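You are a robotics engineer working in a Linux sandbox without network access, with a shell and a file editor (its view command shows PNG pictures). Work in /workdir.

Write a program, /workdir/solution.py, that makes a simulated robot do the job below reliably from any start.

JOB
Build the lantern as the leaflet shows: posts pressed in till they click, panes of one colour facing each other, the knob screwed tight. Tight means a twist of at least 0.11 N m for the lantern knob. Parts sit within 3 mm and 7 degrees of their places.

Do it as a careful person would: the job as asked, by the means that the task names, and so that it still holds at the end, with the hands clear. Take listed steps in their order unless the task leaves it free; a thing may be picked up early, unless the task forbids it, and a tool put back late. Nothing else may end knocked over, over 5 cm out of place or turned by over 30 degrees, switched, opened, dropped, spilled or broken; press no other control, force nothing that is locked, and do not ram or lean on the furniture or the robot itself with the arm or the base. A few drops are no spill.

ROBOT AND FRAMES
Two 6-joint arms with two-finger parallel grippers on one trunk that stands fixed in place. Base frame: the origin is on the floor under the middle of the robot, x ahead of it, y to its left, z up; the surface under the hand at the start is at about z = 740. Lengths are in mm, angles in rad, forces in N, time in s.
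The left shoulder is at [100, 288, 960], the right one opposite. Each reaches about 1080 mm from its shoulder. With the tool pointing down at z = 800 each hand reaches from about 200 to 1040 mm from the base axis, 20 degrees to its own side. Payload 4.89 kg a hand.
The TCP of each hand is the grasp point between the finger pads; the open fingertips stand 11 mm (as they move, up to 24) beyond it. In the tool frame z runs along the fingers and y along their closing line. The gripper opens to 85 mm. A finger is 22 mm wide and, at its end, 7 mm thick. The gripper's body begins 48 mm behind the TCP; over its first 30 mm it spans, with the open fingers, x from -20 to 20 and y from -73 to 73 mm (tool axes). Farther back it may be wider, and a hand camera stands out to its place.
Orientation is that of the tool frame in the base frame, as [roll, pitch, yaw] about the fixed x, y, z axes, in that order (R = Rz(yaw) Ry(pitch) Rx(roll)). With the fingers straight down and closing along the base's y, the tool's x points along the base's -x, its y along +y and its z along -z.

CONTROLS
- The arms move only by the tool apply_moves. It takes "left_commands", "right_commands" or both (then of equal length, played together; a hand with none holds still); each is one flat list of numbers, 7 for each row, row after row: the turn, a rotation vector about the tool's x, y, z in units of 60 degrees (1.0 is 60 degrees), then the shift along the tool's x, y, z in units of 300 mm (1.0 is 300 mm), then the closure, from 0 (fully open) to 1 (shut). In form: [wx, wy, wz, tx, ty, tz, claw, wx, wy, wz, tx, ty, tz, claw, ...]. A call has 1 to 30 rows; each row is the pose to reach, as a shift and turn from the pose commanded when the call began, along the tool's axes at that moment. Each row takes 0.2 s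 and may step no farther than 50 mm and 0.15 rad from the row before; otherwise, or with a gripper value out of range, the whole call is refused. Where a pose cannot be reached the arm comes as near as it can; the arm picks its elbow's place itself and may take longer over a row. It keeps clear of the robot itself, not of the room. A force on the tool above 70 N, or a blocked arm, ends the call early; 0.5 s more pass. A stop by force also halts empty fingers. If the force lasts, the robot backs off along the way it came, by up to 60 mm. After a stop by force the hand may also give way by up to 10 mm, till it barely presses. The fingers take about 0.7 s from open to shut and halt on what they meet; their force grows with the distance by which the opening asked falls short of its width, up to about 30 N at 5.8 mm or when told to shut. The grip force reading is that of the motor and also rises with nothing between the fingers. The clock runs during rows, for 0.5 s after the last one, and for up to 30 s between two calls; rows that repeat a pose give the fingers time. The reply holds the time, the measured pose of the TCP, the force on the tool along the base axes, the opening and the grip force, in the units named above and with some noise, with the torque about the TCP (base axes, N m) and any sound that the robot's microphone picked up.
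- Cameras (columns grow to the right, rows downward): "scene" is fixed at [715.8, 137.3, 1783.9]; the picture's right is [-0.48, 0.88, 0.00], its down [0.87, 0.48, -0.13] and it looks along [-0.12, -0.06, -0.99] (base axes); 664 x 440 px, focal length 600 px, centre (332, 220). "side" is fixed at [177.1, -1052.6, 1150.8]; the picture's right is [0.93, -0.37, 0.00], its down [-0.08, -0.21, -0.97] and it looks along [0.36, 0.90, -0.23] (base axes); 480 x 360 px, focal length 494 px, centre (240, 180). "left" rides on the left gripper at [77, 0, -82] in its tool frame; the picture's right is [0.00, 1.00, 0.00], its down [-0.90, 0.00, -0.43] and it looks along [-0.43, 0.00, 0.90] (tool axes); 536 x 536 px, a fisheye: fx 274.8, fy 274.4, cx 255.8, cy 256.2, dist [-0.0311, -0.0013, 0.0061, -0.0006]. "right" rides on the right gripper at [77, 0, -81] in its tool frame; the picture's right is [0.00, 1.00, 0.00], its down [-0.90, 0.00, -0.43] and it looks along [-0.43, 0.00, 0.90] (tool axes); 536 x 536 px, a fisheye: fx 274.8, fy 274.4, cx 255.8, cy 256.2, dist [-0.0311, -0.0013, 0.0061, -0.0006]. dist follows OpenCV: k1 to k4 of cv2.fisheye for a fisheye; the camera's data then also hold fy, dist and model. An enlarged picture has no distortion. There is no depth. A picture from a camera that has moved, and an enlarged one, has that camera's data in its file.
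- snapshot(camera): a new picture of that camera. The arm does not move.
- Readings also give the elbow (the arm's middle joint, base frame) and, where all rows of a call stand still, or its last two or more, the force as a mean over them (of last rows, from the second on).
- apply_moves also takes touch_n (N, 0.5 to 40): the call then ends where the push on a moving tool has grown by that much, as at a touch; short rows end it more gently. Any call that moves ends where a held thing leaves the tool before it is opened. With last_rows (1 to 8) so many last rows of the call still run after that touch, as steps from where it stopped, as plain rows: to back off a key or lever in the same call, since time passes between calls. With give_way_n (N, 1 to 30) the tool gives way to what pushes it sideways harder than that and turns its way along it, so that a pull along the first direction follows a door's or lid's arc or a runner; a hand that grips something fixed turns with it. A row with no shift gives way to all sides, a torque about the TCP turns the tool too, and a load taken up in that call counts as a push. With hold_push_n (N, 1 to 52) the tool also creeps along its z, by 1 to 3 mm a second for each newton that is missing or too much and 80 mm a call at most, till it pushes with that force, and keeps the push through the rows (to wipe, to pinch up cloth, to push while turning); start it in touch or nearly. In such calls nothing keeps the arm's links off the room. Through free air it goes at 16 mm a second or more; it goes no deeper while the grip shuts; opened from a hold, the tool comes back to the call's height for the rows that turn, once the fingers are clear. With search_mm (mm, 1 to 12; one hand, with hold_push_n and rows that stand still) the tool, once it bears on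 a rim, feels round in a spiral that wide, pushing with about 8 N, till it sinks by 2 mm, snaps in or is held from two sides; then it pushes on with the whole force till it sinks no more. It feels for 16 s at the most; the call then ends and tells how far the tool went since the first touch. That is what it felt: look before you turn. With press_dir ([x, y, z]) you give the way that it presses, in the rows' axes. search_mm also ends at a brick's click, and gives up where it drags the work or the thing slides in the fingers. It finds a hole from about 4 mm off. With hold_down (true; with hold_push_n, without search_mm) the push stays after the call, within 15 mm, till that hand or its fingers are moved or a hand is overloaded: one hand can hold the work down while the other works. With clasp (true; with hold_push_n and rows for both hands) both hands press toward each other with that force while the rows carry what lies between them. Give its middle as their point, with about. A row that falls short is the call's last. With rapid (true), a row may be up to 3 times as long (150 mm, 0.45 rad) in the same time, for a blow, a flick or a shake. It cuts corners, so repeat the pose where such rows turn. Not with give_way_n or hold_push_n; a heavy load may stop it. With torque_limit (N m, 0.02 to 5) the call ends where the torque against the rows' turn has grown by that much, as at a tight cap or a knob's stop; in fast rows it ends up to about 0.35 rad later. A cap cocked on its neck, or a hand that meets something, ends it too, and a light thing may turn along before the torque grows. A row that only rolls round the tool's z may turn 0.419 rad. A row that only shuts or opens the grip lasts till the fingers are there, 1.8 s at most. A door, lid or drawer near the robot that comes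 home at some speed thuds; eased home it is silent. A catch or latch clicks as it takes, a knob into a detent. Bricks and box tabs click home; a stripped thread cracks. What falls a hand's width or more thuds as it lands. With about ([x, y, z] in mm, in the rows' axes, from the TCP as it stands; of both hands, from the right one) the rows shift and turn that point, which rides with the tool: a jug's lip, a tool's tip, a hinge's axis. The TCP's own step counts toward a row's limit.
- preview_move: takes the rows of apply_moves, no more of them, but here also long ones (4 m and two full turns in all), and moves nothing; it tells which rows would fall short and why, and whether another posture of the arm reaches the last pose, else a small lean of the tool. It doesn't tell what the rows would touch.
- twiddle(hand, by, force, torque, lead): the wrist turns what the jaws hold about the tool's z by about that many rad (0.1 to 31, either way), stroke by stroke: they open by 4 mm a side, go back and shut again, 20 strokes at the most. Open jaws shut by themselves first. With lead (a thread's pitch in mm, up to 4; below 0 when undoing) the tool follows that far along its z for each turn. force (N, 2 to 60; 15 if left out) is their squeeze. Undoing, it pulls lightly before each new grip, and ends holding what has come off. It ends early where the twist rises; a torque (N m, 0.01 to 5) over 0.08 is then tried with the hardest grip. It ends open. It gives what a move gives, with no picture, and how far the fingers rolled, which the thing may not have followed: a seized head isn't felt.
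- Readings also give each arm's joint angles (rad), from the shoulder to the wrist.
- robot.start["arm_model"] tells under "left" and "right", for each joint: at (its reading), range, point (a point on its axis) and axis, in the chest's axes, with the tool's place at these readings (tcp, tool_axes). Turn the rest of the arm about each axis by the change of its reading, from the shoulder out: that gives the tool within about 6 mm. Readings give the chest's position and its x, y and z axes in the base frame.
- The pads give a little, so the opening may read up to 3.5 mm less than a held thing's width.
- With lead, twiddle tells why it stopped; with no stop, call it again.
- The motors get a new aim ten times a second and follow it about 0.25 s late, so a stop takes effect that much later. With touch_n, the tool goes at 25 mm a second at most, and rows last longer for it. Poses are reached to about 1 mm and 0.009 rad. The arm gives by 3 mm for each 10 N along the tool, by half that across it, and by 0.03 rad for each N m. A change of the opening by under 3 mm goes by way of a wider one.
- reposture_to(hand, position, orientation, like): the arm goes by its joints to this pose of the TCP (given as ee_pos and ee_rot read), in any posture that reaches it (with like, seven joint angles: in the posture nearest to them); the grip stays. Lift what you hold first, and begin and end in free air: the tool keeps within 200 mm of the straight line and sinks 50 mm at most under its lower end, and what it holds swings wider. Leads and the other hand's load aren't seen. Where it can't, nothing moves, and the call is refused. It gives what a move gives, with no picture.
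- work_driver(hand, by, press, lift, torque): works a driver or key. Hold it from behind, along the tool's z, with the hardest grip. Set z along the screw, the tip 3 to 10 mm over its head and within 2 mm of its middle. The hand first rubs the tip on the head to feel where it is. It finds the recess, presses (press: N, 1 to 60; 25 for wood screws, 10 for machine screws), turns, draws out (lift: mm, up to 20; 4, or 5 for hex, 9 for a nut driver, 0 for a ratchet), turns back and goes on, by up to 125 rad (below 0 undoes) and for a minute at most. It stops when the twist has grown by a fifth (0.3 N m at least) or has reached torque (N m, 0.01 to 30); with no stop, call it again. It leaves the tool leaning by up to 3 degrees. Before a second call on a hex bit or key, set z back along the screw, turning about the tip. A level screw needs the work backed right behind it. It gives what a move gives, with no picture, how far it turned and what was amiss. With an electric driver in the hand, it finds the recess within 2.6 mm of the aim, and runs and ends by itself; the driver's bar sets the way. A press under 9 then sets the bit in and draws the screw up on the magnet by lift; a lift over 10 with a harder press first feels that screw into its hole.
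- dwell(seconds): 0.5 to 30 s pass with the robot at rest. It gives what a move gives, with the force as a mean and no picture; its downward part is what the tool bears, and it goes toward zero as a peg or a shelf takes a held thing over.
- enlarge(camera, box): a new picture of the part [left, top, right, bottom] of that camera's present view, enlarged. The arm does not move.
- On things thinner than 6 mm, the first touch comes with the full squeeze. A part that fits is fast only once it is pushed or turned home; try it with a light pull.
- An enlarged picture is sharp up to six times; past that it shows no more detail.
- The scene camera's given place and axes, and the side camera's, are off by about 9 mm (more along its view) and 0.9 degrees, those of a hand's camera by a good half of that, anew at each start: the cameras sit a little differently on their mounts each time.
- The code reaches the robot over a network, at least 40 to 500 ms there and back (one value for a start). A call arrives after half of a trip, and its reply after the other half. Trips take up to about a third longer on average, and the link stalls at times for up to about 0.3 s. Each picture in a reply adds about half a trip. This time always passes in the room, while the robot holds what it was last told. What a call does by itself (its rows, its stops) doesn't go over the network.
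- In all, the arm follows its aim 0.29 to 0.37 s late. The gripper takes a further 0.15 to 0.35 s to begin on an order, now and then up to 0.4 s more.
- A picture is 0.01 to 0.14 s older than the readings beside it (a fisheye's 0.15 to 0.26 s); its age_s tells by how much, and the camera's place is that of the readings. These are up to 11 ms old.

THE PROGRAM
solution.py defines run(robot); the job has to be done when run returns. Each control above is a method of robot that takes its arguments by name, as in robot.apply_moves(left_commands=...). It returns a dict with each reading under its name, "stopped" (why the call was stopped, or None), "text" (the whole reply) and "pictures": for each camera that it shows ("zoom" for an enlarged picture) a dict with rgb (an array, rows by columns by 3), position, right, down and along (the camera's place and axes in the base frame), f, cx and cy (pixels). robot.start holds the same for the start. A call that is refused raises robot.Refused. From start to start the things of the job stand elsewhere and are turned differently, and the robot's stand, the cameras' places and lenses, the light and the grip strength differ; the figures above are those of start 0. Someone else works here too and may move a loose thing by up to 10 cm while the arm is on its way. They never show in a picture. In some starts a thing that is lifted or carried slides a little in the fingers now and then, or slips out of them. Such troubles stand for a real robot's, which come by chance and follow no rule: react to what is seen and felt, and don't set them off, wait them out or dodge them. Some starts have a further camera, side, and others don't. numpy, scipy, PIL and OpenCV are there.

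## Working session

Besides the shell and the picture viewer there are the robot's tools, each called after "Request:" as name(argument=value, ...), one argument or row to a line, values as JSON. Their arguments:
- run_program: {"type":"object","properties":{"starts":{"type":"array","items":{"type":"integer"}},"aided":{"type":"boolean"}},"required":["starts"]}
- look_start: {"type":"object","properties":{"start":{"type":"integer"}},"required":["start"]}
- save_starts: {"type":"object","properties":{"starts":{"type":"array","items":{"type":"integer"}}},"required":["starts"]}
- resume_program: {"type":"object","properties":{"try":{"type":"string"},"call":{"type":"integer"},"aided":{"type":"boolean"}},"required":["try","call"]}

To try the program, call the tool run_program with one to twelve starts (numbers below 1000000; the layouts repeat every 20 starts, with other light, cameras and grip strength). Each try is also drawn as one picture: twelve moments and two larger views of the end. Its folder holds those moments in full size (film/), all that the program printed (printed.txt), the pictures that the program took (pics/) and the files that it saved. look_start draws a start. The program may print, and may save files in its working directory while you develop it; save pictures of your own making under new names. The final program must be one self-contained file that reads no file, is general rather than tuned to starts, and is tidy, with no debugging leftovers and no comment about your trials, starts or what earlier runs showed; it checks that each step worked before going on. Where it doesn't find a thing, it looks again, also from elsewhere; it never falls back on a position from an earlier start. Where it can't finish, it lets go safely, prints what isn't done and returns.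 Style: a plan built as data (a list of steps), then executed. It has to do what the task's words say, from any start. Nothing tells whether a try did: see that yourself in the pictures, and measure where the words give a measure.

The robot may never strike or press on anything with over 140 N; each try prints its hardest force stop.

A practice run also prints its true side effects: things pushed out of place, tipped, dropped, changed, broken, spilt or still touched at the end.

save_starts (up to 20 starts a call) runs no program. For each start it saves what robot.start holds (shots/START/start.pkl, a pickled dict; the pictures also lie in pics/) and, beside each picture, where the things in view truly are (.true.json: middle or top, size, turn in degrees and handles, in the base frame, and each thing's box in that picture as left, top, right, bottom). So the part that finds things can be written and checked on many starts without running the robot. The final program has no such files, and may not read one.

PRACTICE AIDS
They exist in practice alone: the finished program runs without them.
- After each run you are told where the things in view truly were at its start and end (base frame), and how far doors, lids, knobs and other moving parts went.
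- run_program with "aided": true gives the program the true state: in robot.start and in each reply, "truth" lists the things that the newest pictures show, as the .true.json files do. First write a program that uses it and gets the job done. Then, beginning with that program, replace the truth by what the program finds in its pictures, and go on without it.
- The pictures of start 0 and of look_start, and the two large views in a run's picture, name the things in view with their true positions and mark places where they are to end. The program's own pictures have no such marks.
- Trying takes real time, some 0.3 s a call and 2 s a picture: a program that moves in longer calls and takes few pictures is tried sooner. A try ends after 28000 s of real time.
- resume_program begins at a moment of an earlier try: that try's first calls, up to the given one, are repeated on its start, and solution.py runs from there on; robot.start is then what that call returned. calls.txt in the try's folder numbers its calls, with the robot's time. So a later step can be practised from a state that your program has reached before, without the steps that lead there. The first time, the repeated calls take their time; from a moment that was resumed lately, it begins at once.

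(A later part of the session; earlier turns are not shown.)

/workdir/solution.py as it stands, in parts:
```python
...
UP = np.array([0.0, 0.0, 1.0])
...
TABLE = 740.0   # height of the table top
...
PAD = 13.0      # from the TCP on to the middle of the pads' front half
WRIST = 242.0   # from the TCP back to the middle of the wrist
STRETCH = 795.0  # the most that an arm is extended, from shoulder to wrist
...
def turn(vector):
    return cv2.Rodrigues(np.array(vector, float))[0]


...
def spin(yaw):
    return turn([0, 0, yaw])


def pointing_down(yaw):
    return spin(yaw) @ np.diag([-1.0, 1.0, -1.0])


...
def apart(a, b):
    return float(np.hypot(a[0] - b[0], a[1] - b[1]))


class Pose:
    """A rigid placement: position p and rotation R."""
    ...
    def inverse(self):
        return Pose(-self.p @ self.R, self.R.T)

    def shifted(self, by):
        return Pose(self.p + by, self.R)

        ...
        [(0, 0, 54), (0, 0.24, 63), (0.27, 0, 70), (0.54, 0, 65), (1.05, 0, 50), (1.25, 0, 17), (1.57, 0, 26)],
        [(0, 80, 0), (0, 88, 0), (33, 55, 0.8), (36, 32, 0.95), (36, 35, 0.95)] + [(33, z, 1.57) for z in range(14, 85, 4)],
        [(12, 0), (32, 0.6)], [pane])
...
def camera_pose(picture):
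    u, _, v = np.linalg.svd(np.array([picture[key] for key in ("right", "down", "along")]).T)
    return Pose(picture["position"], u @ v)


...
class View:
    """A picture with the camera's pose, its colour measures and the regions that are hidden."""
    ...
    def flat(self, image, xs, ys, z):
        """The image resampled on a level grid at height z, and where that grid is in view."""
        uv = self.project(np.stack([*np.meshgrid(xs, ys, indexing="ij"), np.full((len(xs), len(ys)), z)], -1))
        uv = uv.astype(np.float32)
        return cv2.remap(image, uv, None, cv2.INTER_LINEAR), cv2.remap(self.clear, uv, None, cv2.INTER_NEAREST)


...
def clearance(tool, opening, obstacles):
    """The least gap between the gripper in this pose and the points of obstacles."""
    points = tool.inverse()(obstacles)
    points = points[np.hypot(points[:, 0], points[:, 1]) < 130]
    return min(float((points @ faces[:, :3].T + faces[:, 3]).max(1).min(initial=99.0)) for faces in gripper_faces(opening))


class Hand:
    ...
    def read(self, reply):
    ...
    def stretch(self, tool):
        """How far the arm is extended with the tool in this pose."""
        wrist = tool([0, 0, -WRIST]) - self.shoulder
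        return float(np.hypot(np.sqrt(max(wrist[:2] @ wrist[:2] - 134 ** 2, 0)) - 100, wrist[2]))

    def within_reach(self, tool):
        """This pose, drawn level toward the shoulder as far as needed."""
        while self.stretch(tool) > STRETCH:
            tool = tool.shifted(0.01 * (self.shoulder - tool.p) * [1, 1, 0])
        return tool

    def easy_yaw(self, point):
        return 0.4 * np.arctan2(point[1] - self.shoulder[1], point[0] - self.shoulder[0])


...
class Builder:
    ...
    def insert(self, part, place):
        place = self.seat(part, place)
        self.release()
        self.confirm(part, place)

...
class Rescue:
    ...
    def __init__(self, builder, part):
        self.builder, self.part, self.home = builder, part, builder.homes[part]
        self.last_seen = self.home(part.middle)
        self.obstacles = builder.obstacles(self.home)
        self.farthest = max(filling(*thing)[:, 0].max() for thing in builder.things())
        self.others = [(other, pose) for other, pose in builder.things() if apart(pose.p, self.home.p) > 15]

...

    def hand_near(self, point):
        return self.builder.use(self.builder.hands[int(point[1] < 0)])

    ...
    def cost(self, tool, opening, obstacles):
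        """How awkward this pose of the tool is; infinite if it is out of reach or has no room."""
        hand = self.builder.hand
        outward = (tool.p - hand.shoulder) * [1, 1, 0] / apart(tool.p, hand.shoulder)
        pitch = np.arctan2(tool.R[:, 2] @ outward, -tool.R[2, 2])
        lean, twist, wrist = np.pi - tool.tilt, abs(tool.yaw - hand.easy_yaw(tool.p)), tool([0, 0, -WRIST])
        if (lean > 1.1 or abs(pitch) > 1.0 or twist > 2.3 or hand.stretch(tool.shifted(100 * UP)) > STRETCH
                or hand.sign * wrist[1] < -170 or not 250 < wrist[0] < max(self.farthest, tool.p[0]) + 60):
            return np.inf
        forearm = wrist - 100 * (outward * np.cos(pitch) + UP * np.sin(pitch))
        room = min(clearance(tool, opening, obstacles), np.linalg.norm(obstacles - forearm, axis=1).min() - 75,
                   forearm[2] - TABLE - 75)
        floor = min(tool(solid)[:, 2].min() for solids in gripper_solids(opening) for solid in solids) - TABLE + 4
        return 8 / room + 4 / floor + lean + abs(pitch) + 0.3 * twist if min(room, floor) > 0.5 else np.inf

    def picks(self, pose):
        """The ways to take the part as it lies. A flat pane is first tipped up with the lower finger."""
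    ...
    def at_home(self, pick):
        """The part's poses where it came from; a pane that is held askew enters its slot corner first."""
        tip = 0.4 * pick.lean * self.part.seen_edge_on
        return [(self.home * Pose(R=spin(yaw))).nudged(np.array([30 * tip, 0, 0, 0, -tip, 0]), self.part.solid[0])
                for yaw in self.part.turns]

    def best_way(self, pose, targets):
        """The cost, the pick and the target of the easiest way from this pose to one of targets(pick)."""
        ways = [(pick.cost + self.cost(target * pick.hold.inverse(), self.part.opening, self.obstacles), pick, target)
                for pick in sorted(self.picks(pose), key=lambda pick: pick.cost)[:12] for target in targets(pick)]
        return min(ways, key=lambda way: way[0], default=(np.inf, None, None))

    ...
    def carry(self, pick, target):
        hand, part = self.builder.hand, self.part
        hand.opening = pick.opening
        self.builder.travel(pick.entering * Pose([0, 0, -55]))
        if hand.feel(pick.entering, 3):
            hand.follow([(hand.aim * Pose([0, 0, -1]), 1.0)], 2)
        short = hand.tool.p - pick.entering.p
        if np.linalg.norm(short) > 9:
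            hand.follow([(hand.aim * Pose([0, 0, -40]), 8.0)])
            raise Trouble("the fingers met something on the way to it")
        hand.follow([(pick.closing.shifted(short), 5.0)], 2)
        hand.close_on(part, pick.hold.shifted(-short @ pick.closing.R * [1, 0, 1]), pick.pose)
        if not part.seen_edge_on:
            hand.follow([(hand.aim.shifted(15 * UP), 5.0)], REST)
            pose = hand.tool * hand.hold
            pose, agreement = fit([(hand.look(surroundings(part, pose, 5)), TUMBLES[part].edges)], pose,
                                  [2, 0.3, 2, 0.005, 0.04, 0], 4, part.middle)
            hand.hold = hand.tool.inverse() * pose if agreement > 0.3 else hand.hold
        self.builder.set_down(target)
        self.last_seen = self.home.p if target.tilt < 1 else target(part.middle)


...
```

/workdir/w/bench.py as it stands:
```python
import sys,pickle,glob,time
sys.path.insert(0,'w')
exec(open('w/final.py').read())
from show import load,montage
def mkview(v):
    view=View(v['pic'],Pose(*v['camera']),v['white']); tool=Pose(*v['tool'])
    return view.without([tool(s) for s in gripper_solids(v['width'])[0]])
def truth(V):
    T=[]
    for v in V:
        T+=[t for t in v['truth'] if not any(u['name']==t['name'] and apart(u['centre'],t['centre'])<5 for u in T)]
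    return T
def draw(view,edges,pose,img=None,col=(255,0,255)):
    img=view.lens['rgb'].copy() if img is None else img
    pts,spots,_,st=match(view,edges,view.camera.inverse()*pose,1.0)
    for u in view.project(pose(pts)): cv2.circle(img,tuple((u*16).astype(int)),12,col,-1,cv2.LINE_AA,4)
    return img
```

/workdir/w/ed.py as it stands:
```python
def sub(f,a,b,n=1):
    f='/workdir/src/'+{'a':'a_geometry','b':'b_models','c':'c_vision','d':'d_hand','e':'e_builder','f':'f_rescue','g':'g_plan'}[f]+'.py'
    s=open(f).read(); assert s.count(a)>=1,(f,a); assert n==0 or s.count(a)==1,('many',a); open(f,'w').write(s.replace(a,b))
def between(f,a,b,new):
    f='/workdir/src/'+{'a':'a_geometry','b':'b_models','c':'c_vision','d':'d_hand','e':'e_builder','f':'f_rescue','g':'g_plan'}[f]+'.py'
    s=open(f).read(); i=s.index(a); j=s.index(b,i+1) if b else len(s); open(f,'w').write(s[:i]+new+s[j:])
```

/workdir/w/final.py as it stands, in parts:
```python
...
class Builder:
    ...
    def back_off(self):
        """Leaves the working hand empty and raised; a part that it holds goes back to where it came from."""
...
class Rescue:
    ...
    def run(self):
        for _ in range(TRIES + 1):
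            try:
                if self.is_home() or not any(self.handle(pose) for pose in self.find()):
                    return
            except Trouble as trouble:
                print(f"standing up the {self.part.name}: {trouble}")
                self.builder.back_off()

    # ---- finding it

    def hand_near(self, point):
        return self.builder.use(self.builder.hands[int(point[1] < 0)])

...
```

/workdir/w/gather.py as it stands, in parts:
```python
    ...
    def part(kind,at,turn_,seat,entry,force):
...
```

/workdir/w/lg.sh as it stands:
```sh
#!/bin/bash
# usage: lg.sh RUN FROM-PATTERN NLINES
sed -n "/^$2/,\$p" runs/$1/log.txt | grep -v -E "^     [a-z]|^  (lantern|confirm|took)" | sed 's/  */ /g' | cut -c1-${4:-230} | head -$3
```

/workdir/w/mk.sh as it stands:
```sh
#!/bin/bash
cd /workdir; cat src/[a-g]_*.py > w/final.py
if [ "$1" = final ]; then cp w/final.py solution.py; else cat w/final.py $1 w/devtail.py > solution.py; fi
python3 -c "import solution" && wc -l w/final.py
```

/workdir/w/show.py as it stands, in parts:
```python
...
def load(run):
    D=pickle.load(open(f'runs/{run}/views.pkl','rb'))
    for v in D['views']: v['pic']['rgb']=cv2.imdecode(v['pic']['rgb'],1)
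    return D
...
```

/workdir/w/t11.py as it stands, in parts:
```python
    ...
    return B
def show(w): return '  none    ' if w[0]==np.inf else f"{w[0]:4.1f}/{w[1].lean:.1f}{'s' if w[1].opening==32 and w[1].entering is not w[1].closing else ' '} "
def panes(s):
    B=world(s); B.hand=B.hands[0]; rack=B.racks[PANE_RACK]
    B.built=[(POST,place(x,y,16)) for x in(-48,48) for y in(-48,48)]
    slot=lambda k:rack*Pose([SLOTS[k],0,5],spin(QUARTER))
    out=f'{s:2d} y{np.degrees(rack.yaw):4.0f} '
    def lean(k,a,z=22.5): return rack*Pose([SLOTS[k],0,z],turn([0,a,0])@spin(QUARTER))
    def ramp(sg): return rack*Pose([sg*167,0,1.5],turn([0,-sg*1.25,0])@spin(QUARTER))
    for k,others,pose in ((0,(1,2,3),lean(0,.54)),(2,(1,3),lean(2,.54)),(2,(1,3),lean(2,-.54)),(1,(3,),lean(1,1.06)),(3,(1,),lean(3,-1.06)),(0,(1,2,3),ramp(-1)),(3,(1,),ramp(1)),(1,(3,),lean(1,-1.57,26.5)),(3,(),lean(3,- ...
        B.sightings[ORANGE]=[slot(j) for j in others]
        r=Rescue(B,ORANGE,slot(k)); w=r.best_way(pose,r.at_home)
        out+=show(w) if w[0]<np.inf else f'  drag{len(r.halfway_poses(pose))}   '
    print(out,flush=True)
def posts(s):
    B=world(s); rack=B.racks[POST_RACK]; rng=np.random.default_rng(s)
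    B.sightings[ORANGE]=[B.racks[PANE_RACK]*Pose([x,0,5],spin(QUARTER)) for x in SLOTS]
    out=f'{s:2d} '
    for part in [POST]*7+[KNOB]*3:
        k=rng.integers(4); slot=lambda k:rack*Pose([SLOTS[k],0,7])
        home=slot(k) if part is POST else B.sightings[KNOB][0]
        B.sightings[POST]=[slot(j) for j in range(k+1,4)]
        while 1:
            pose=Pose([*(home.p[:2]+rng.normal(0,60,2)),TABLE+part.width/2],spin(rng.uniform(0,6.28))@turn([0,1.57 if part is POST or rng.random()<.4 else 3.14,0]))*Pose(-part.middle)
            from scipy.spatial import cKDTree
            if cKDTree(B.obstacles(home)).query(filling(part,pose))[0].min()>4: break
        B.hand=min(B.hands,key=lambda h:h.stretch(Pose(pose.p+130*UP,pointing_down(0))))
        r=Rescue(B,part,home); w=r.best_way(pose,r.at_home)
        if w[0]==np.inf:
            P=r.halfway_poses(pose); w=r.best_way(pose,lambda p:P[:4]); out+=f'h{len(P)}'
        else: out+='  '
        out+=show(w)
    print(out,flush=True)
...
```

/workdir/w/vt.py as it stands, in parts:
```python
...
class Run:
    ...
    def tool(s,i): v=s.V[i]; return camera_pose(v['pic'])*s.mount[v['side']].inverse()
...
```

View /workdir/w/a.png

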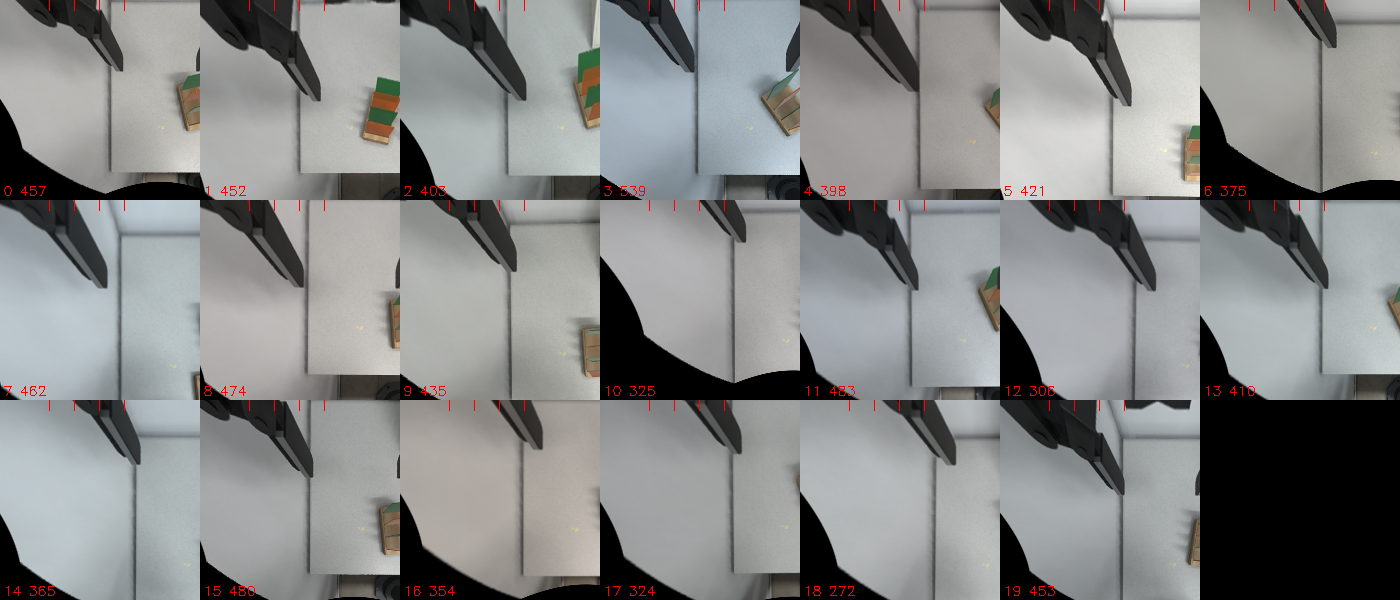

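```bash
cd /workdir && echo "logs with contact lines:"; grep -l -E "leant|hardest press|brushed|bumped" runs/*/log.txt | tr '\n' ' '; echo; ls runs/019*/log.txt runs/020*/log.txt | wc -l; cat runs/019*/log.txt runs/020*/log.txt | grep -o "\['.*" | sed 's/[0-9.]\+/N/g' | cut -c1-140 | sort | uniq -c | sort -rn | head -20; w/lg.sh 024_start1 "slide in the first orange" 40 | grep -E "carry|!!|search|#[0-9]+ [0-9]" | head -14;  w/lg.sh 024_start2 "slide in the first orange" 400 | grep -E "carry|!!|search|dragged|leant|lowered" | head -34 | cut -c1-190
```

```text
logs with contact lines:
runs/024_start0/log.txt runs/024_start1/log.txt runs/024_start2/log.txt runs/024_start4/log.txt runs/024_start5/log.txt 
24
    248 ['touch']
     84 ['fingers rolled: N', 'strokes: N', 'stopped: it turns too hard, or the strokes slip, at about N N m']
     63 ['stopped in row N (right hand): the torque grew by the amount asked; the commanded pose is now the me']
     61 ['heard: snap', 'touch']
     35 ['heard: snap']
     33 ['fingers rolled: N', 'strokes: N']
     27 ['fingers rolled: -N', 'strokes: N']
     21 ['stopped in row N (left hand): the torque grew by the amount asked; the commanded pose is now the mea']
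     11 ['fingers rolled: N', 'strokes: N', 'stopped: the twist at the wrist rose to the torque asked for']
      5 ['fingers rolled: -N', 'strokes: N', 'stopped: the grip shut on nothing']
      1 ['stopped in row N (right hand): the held thing left the tool; the commanded pose is now the measured']
      1 ['stopped in row N (left hand): the held thing left the tool; the commanded pose is now the measured ']
      1 ['heard: thud', 'stopped in row N (left hand): the held thing left the tool; the commanded pose is now the measured ']
      1 ['fingers rolled: N', 'strokes: N', 'stopped: the grip shut on nothing']
      1 ['fingers rolled: -N', 'strokes: N', 'stopped: it has come off its thread and is still held']
 #127 277.1 apply_moves [634.2, 347.7, 993.0] F [-0.3, -0.5, -0.2] w 10.9 ['heard: thud']
!! slide in the first orange pane: the orange pane slipped out of the fingers
 search r70 v46 | q0.77 [639. 375. 813.] t0 true([0. 0. 1.] t0) | q0.21 [668. 350. 818.] t12 true([-29. 25. -4.] t0)
 carry #144 cost 3.0 open 12 lean 0 at [ 0. 0. 80.] tool [638.7 375.2 857.2 y76.2] lean 0.01 -> [633.6 374.3 745.0 y-103.6] tilt 0.00 tool [633.1 374.4 838.0 y76.4]
 #149 322.1 apply_moves [636.4, 375.6, 978.6] F [0.9, 0.1, 0.1] w 0.0 ['stopped in row 10 (left hand): the held thing left the tool; the commanded pose is now the measured ']
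!! standing up the orange pane: the orange pane slipped out of the fingers
 search r70 v49 | q0.76 [638. 375. 813.] t0 true([-0. -1. 1.] t0) | q0.16 [676. 364. 758.] t66 true([-38. 10. 56.] t0)
 carry #158 cost 3.0 open 12 lean 0 at [ 0. 0. 80.] tool [638.4 374.9 856.9 y76.2] lean 0.01 -> [633.6 374.3 745.0 y-103.6] tilt 0.00 tool [633.1 374.4 838.0 y76.4]
 #166 365.6 apply_moves [633.1, 374.4, 837.4] F [0.2, -1.0, 0.9] w 2.6 ['touch']
 #191 417.2 apply_moves [645.7, 99.2, 833.0] F [1.2, -0.4, 1.9] w 2.7 ['touch']
 #208 449.8 apply_moves [560.0, 315.2, 991.9] F [0.5, -0.6, -0.2] w 10.9 ['heard: thud']
!! slide in the second orange pane, facing it: the orange pane slipped out of the fingers
 search r70 v65 | q0.77 [567. 392. 804.] t31 true([-0. -0. 1.] t31) | q0.26 [577. 364. 773.] t91 true([-10. 28. 32.] t31) | q0.23 [592. 424. 753.] t84 true([-25. -32. 52.] t31)
 carry #225 cost 5.8 open 12 lean 0.95 at [36. 0. 35.] tool [575.1 438.5 798.5 y76.4] lean 1.05 -> [544.6 404.3 761.1 y76.4] tilt 0.38 tool [550.7 431.1 817.9 y76.4]
!! slide in the first orange pane: the orange pane slipped out of the fingers
 search r70 v46 | q0.79 [611. 286. 814.] t0 true([-0. -0. 0.] t0) | q0.18 [640. 326. 816.] t13 true([-29. -40. -2.] t0)
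 carry #146 cost 3.0 open 12 lean 0 at [ 0. 0. 80.] tool [611.6 286.3 857.6 y-73.9] lean 0.00 -> [610.8 309.9 745.0 y-73.3] tilt 0.00 tool [610.4 309.8 838.0 y-73.3]
 lowered True [ 0.8 -1.7 -1.1] true(+0.2 -1.9 -0.0 y+0.3 t0)
 lowered True [-0.5 -0.2 0.3] true(-0.6 -1.3 +0.0 y-0.1 t0)
!! slide in the second orange pane, facing it: the orange pane slipped out of the fingers
 search r70 v62 | q0.76 [693. 310. 813.] t0 true([-0. 0. 1.] t0)
 carry #213 cost 3.0 open 12 lean 0 at [ 0. 0. 80.] tool [693.4 309.9 857.2 y-73.6] lean 0.00 -> [698.8 335.6 745.0 y106.8] tilt 0.00 tool [699.0 335.7 838.0 y-73.2]
 lowered True [ 1.1 -1. -0.7] true(+1.2 -0.6 -0.0 y+0.2 t0)
 lowered True [0.1 0.6 5.2] true(+0.1 -0.4 +0.0 y-0.1 t0)
!! slide in the first green pane: the green pane slipped out of the fingers
 search r70 v78 | q0.63 [636. 316. 806.] t25 true([ 1. -1. 1.] t25)
 carry #285 cost 3.8 open 12 lean 0 at [ 0. 0. 80.] tool [618.8 310.5 846.1 y-73.4] lean 0.43 -> [655.6 321.0 745.0 y-73.3] tilt 0.00 tool [656.0 321.1 838.0 y-73.3]
 lowered True [ 0.5 -0.6 -1. ] true(+0.4 -1.0 +0.0 y+0.3 t0)
 lowered True [ 0.3 -0.3 13.8] true(-0.4 +0.0 +0.0 y-0.0 t0)
!! slide in the second green pane, facing it: the green pane slipped out of the fingers
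 search r70 v94 | q0.69 [689. 317. 765.] t90 true([ 0. -1. 1.] t90) | q0.33 [721. 327. 811.] t16 true([-32. -11. -45.] t90)
 dragged [-14. 47. 0.]
 search r70 v97 | q0.69 [683. 342. 766.] t89 true([-0. 1. 0.] t90) | q0.35 [649. 331. 815.] t14 true([ 34. 12. -49.] t90) | q0.30 [674. 384. 810.] t14 true([ 9. -41. -44.] t90)
 dragged [-6. 22. 0.]
 search r70 v100 | q0.67 [680. 355. 765.] t89 true([-0. -1. 1.] t90) | q0.28 [651. 342. 814.] t18 true([ 29. 12. -48.] t90) | q0.25 [720. 369. 765.] t90 true([-40. -15. 1.] t90)
 carry #373 cost 5.4 open 32 lean 1.57 at [33. 0. 66.] tool [648.3 392.7 780.1 y22.0] lean 0.98 -> [746.2 338.0 770.5 y-73.2] tilt 0.63 tool [741.8 338.3 850.8 y-73.2]
 #374 661.1 apply_moves [666.7, 386.4, 912.9] F [0.6, 0.4, -0.3] w 31.9 ['the left forearm leant on something, up to 27 N', 'stopped in row 10 (left hand): the arm was blocked (forearm on so
!! standing up the green pane: the left hand was stopped on its way
 #375 662.4 apply_moves [666.5, 386.2, 912.9] F [0.9, 0.8, 0.1] w 44.0 ['the left forearm leant on something, up to 15 N']
 #376 664.3 apply_moves [666.9, 385.6, 978.9] F [-0.1, -0.6, -0.9] w 44.0 ['the left forearm leant on something, up to 41 N', 'hardest press of base, trunk or arm so far: 31 N']
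 #377 667.6 apply_moves [660.8, 357.1, 941.2] F [0.0, -0.7, -0.3] w 44.0 ['the left forearm leant on something, up to 25 N', 'hardest press of base, trunk or arm so far: 31 N']
 search r70 v103 | q0.69 [681. 354. 765.] t91 true([-1. -0. 1.] t90) | q0.27 [651. 341. 814.] t18 true([ 29. 13. -48.] t90) | q0.23 [728. 372. 765.] t90 true([-48. -18. 1.] t90)
 carry #382 cost 5.3 open 32 lean 1.57 at [33. 0. 66.] tool [648.4 391.6 781.3 y21.7] lean 0.96 -> [746.2 338.0 770.5 y-73.2] tilt 0.63 tool [741.8 338.3 850.8 y-73.2]
 #383 681.2 apply_moves [664.5, 386.7, 912.0] F [0.7, -0.6, 0.0] w 31.9 ['the left forearm leant on something, up to 29 N', 'hardest press of base, trunk or arm so far: 31 N', 'stopped in ro
!! standing up the green pane: the left hand was stopped on its way
 #384 682.5 apply_moves [664.6, 386.5, 912.2] F [-0.3, 0.5, 0.1] w 44.0 ['the left forearm leant on something, up to 14 N', 'hardest press of base, trunk or arm so far: 31 N']
 #385 684.4 apply_moves [664.0, 386.2, 978.4] F [0.7, -0.1, 0.4] w 44.0 ['the left forearm leant on something, up to 35 N', 'hardest press of base, trunk or arm so far: 31 N']
 #386 687.9 apply_moves [661.1, 354.8, 940.8] F [-0.3, 1.1, -0.1] w 44.0 ['the left forearm leant on something, up to 19 N', 'hardest press of base, trunk or arm so far: 31 N']
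```

```bash
cd /workdir && cat > w/e6.py <<'EOF'
import sys; sys.path.insert(0,'w')
from ed import *
sub('d','''    def within_reach(self, tool):''','''    def wrist_joints(self, tool):
        """The middles of the wrist's joints with the tool in this pose; the last is the end of the forearm."""
        wrist = tool([0, 0, -WRIST])
        pan = np.arctan2(*(wrist - self.shoulder)[1::-1]) + self.sign * np.arcsin(min(1, 134 / apart(wrist, self.shoulder)))
        left = spin(pan)[:, 1]
        link = np.cross(tool.R[:, 2], left)
        bend = wrist - 100 * link / np.linalg.norm(link)
        return np.array([wrist, bend, bend + 127 * self.sign * left])

    def within_reach(self, tool):''')
sub('f','''        self.others = [''','''        self.wall = self.find_wall()
        self.others = [''')
sub('f','''    def hand_near(self, point):''','''    def find_wall(self):
        """The y of the table's left edge, which shows as a dark line along the wall."""
        picture, ys = self.builder.hands[0].lens, np.arange(500, 800, 3.0)
        view = View(picture, camera_pose(picture), 1.0)
        brightness = np.median(view.flat(view.rgb.sum(2), np.arange(440, 660, 10.0), ys, TABLE)[0], axis=0)
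        return ys[gaussian_filter1d(brightness, 2, order=2, mode="nearest").argmax()]

    def hand_near(self, point):''')
between('f','''        hand = self.builder.hand
        outward = (tool.p''','''        floor = min(''','''        hand, before = self.builder.hand, tool * Pose([0, 0, -APPROACH])
        lean, twist, joints = np.pi - tool.tilt, abs(tool.yaw - hand.easy_yaw(tool.p)), hand.wrist_joints(before)
        pitch = np.arcsin((joints[0, 2] - joints[1, 2]) / 100.001)
        if (lean > 1.1 or abs(pitch) > 1.0 or twist > 2.3 or hand.stretch(before.shifted(100 * UP)) > STRETCH
                or hand.sign * joints[0, 1] < -200 or joints[:, 1].max() > self.wall - 55
                or not 250 < joints[0, 0] < max(self.farthest, tool.p[0]) + 80):
            return np.inf
        joints = hand.wrist_joints(tool)[1:]
        room = min(clearance(tool, opening, obstacles), clearance(before, opening, obstacles),
                   np.linalg.norm(obstacles - joints[:, None], axis=2).min() - 75, joints[:, 2].min() - TABLE - 75)
''')
sub('f','pick.entering * Pose([0, 0, -55])','pick.entering * Pose([0, 0, -APPROACH])')
sub('f','hand.aim * Pose([0, 0, -40])','hand.aim * Pose([0, 0, -APPROACH])')
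sub('a','''WRIST = 242.0''','''APPROACH = 40.0  # the straight way along the fingers to a fallen part
WRIST = 242.0''')
sub('b','''        [(0, 80, 0), (0, 88, 0), (33, 55, 0.8), (36, 32, 0.95), (36, 35, 0.95)] + [(33, z, 1.57) for z in range(14, 85, 4)],''',
'''        [(0, 80, 0), (0, 88, 0), *product((37, 41), (28, 34, 40, 55), (0.35, 0.5, 0.65, 0.8)),
         *product([33], range(14, 85, 4), [1.57])],''')
sub('f','''        """The part's poses where it came from; a pane that is held askew enters its slot corner first."""
        tip = 0.4 * pick.lean * self.part.seen_edge_on
''','''        """The part's poses where it came from; a pane that is held from its side enters its slot corner first."""
        tip = max(0, pick.lean - 0.95) * self.part.seen_edge_on
''')
EOF
python3 w/e6.py && w/mk.sh final && cp keep/final_020.py solution.py && sed -i 's/r=Rescue(B,ORANGE,slot(k))/B.homes[ORANGE]=slot(k); r=Rescue(B,ORANGE)/; s/r=Rescue(B,part,home)/B.homes[part]=home; r=Rescue(B,part)/; s/    print(out,flush=True)/    print(out,r.wall,flush=True)/' w/t11.py && time python3 w/t11.py panes | sort -n
cat > w/t17.py <<'EOF'
exec(open('w/bench.py').read())
class R: pass
for s,p,yaw,edge in((3,[626.8,403.4,799.4],-54.6,0),(0,[611,350.3,795.9],-76.5,0),(4,[556.1,268.2,796.5],-53,0)):
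    r=R(); r.start=pickle.load(open(f'shots/{s}/start.pkl','rb')); h=Hand(r,'left')
    if s==0: print(h.wrist_joints(h.tool))
    for sg in(1,-1):
        R_=spin(np.radians(yaw))@turn([sg*.54,0,0])@turn([0,-.95,0])@pointing_down(0)
        t=Pose(p,R_)*Pose([0,0,-55]); print(s,sg,t.p.round(),h.wrist_joints(t)[:,1].round())
EOF
python3 w/t17.py
```

```text
1467 w/final.py
 0 y  13 13.6/0.8    drag0   13.1/0.8  13.5/0.8s  7.6/1.6s 12.5/1.6s   drag0    7.5/0.0s   drag2    6.1/0.7   659.0
 1 y -14 13.2/0.8  13.2/0.8  13.1/0.8  13.3/0.8s 13.2/0.8s 11.5/1.6s   drag0    7.2/0.0s   drag0    4.5/0.0s  701.0
 2 y  16 13.6/0.8  13.6/0.8  13.0/0.8  13.5/0.8s  7.6/1.6s 11.9/1.6s   drag0    7.4/0.0s   drag2    6.0/0.7   671.0
 3 y  36 13.4/0.8    drag0   12.6/0.8   6.4/1.6s  7.4/1.6s 11.5/1.6s   drag0    7.0/0.0s   drag2    4.3/0.0   710.0
 4 y  37 13.6/0.8    drag0   13.0/0.8   6.9/1.6s 13.0/0.8s 12.2/1.6s   drag0    6.7/0.0s   drag2    4.3/0.0   623.0
 5 y   0 13.7/0.8  20.7/0.8  13.0/0.8   7.4/1.6s  7.8/1.6s 12.9/1.6s   drag0    9.0/1.6s   drag2    6.5/0.7   653.0
 6 y   3 13.7/0.8  13.6/0.8  13.0/0.8  13.6/0.8s 12.8/0.8s 12.3/1.6s   drag0     drag2     drag2    5.9/0.7   614.0
 7 y  10 13.6/0.8  13.6/0.8  12.7/0.8   6.5/1.6s  7.5/1.6s 12.7/1.6s 11.0/1.6s  8.8/1.6s   drag1    5.7/0.7   617.0
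 8 y   5 13.6/0.8  13.6/0.8  12.8/0.8   7.0/1.6s 12.8/0.8s 12.5/1.6s   drag0    8.9/1.6s   drag1    5.9/0.7   671.0
 9 y   4 15.8/0.8s 13.6/0.8  13.0/0.8  13.5/0.8s 12.7/0.8s 13.0/1.6s 10.9/1.6s   drag2     drag2    6.1/0.7   659.0
10 y -12 13.6/0.8  13.5/0.8  12.9/0.8  13.1/0.8s 12.7/0.8s 12.3/1.6s   drag0    7.7/0.0s   drag0    6.4/0.7   566.0
11 y  23 13.4/0.8    drag0   13.1/0.8   6.6/1.6s 12.9/0.8s 11.4/1.6s   drag0    8.3/1.6s   drag2    5.5/0.7   656.0
12 y -19 13.5/0.8  13.5/0.8  12.8/0.8  13.2/0.8s 12.8/0.8s 12.2/1.6s   drag0    8.7/1.6s   drag1    4.4/0.0s  560.0
13 y  25 15.0/0.8s 13.6/0.8  13.3/0.8   6.5/1.6s 13.0/0.8s 11.4/1.6s 12.4/1.6s  7.1/0.0s   drag1    5.5/0.7   614.0
14 y  12 13.8/0.8  13.7/0.8  13.3/0.8   6.9/1.6s 13.0/0.8s 12.9/1.6s   drag0    9.3/1.6s   drag1    5.6/0.7   560.0
15 y   7 13.6/0.8  13.6/0.8  12.9/0.8   7.4/1.6s 12.7/0.8s 12.8/1.6s   drag0    9.0/1.6s   drag2    6.1/0.7   662.0
16 y  11 13.5/0.8    drag0   13.1/0.8  13.6/0.8s   drag0   11.8/1.6s   drag0    7.4/0.0s   drag0    5.6/0.7   611.0
17 y  18 13.7/0.8    drag0     drag0    8.3/1.6s 12.9/0.8s   drag0     drag0    7.3/0.0s   drag1    6.2/0.7   569.0
18 y  22 13.4/0.8  13.7/0.8  13.4/0.8   7.3/1.6s 13.0/0.8s 11.4/1.6s 11.0/1.6s  8.3/1.6s   drag2    6.3/0.8   560.0
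19 y  -8 13.6/0.8  13.6/0.8  12.8/0.8  13.4/0.8s 12.9/0.8s 12.5/1.6s   drag0     drag1     drag1    4.5/0.0s  611.0
3 1 [587. 430. 827.] [549. 489. 585.]
3 -1 [614. 449. 827.] [652. 600. 699.]
[[ 643.89994158  456.85657785 1246.6999575 ]
 [ 548.1977085   427.85515915 1246.6827466 ]
 [ 511.3659062   549.39699696 1246.6827466 ]]
0 1 [585. 390. 823.] [564. 504. 605.]
0 -1 [617. 398. 823.] [606. 571. 680.]
4 1 [516. 294. 824.] [408. 375. 489.]
4 -1 [542. 314. 824.] [515. 467. 577.]
real	4m26.525s
user	8m40.403s
sys	0m1.454s
```

```bash
cd /workdir && cat > w/e7.py <<'EOF'
import sys; sys.path.insert(0,'w')
from ed import *
sub('b','product((37, 41), (28, 34, 40, 55), (0.35, 0.5, 0.65, 0.8))','product((38, 42), (32, 35, 55), (0.65, 0.8))')
sub('f','self.wall - 55','self.wall - 72')
sub('f','''        ways = [(pick.cost + self.cost(target * pick.hold.inverse(), self.part.opening, self.obstacles), pick, target)
                for pick in sorted(self.picks(pose), key=lambda pick: pick.cost)[:12] for target in targets(pick)]
''','''        lifted = Pose(7 * UP * self.part.seen_edge_on)  # a pane may be let go before it is quite down in its slot
        ways = [(pick.cost + self.cost(lifted * target * pick.hold.inverse(), self.part.opening, self.obstacles), pick, target)
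                for pick in sorted(self.picks(pose), key=lambda pick: pick.cost)[:16] for target in targets(pick)]
''')
EOF
python3 w/e7.py && w/mk.sh final && cp keep/final_020.py solution.py && sed -i "s/{w\[1\].lean:.1f}{'s'/{w[1].lean:.2f}{'s'/" w/t11.py && time python3 w/t11.py panes | sort -n
```

```text
1468 w/final.py
 0 y  13  9.9/0.80    drag0   11.0/0.65  11.2/0.80s  7.6/1.57s   drag0     drag0    7.5/0.00s   drag2    4.2/0.00   659.0
 1 y -14  9.5/0.80  10.0/0.80   9.9/0.80  10.9/0.80s 10.7/0.80s 10.5/1.57s   drag0    7.1/0.00s   drag0    4.3/0.00s  701.0
 2 y  16  9.9/0.80   9.9/0.80   9.3/0.80  11.2/0.80s  7.6/1.57s 11.4/1.57s   drag0    7.4/0.00s   drag2    4.2/0.00   671.0
 3 y  36  9.7/0.80    drag0    8.9/0.80   6.4/1.57s  7.7/1.57s 10.5/1.57s   drag0    7.0/0.00s   drag2    4.1/0.00   710.0
 4 y  37  9.9/0.80    drag0    9.3/0.80   6.9/1.57s 10.7/0.80s 11.2/1.57s   drag0    6.7/0.00s   drag2    4.1/0.00   623.0
 5 y   0 10.0/0.80  11.7/0.65   9.3/0.80   7.4/1.57s  7.8/1.57s 11.9/1.57s   drag0    9.0/1.57s   drag2    4.3/0.00   653.0
 6 y   3 10.5/0.80s 11.8/0.65   9.4/0.80  11.2/0.80s 10.5/0.80s   drag0     drag0     drag1     drag2    4.3/0.00   614.0
 7 y  10  9.9/0.80  10.0/0.80   9.5/0.80   7.3/1.57s  7.7/1.57s 11.7/1.57s 10.9/1.57s  8.8/1.57s   drag1    4.3/0.00   617.0
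 8 y   5 10.3/0.80s  9.9/0.80   9.2/0.80  10.8/0.80s 11.8/0.80s 11.5/1.57s   drag0     drag2     drag1    4.3/0.00   671.0
 9 y   4 10.7/0.80s  9.9/0.80   9.6/0.80  11.2/0.80s 10.4/0.80s   drag0   10.9/1.57s   drag2     drag2    4.3/0.00   659.0
10 y -12  9.9/0.80   9.8/0.80   9.2/0.80  10.8/0.80s 10.4/0.80s 11.3/1.57s   drag0    7.7/0.00s   drag0    4.3/0.00s  566.0
11 y  23  9.7/0.80    drag0    9.8/0.80  11.4/0.80s 10.6/0.80s 10.3/1.57s   drag0    8.3/1.57s   drag2    4.2/0.00   656.0
12 y -19  9.8/0.80   9.8/0.80   9.1/0.80  11.0/0.80s 10.5/0.80s 11.2/1.57s   drag0    8.7/1.57s   drag1    4.2/0.00s  560.0
13 y  25  9.8/0.80s  9.9/0.80   9.9/0.80  11.3/0.80s 10.6/0.80s 10.4/1.57s 12.4/1.57s  7.0/0.00s   drag2    4.2/0.00   614.0
14 y  12 10.1/0.80  10.0/0.80   9.6/0.80   8.2/1.57s 10.7/0.80s 11.9/1.57s   drag0    9.3/1.57s   drag1    4.2/0.00   560.0
15 y   7  9.9/0.80   9.9/0.80   9.2/0.80   7.4/1.57s 10.4/0.80s 11.8/1.57s   drag0    9.0/1.57s   drag2    4.3/0.00   662.0
16 y  11 10.4/0.80  12.5/0.65   9.4/0.80  11.3/0.80s   drag0   11.4/1.57s   drag0    7.4/0.00s   drag1    4.3/0.00   611.0
17 y  18 10.0/0.80    drag0   11.2/0.65   8.3/1.57s 10.6/0.80s   drag0     drag0    7.3/0.00s   drag1    4.2/0.00   569.0
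18 y  22 10.0/0.80  10.0/0.80   9.6/0.80   8.1/1.57s 10.7/0.80s 11.5/1.57s 11.0/1.57s  9.4/1.57s   drag2    4.2/0.00   560.0
19 y  -8 10.6/0.80s 11.3/0.80  11.2/0.65  11.2/0.80s 10.7/0.80s 11.5/1.57s   drag0     drag2     drag1    4.3/0.00s  611.0
real	2m3.231s
user	3m59.536s
sys	0m1.406s
```

```bash
cd /workdir && cat > w/e8.py <<'EOF'
import sys; sys.path.insert(0,'w')
from ed import *
sub('f','''                print(f"standing up the {self.part.name}: {trouble}")
                self.builder.back_off()
''','''                print(f"standing up the {self.part.name}: {trouble}")
                blocked = "blocked" in str(self.builder.hand.stopped)
                self.builder.back_off()
                if blocked:
                    del self.builder.homes[self.part]
                    return
''')
EOF
python3 w/e8.py && python3 - <<'EOF'
for f in ('m_pane','m_post'):
    s=open(f'/workdir/w/{f}.py').read()
    if 'TRIES = 2' not in s: open(f'/workdir/w/{f}.py','w').write('TRIES = 3\n'+s)
EOF
w/mk.sh w/m_pane.py
```

```text
1472 w/final.py
```

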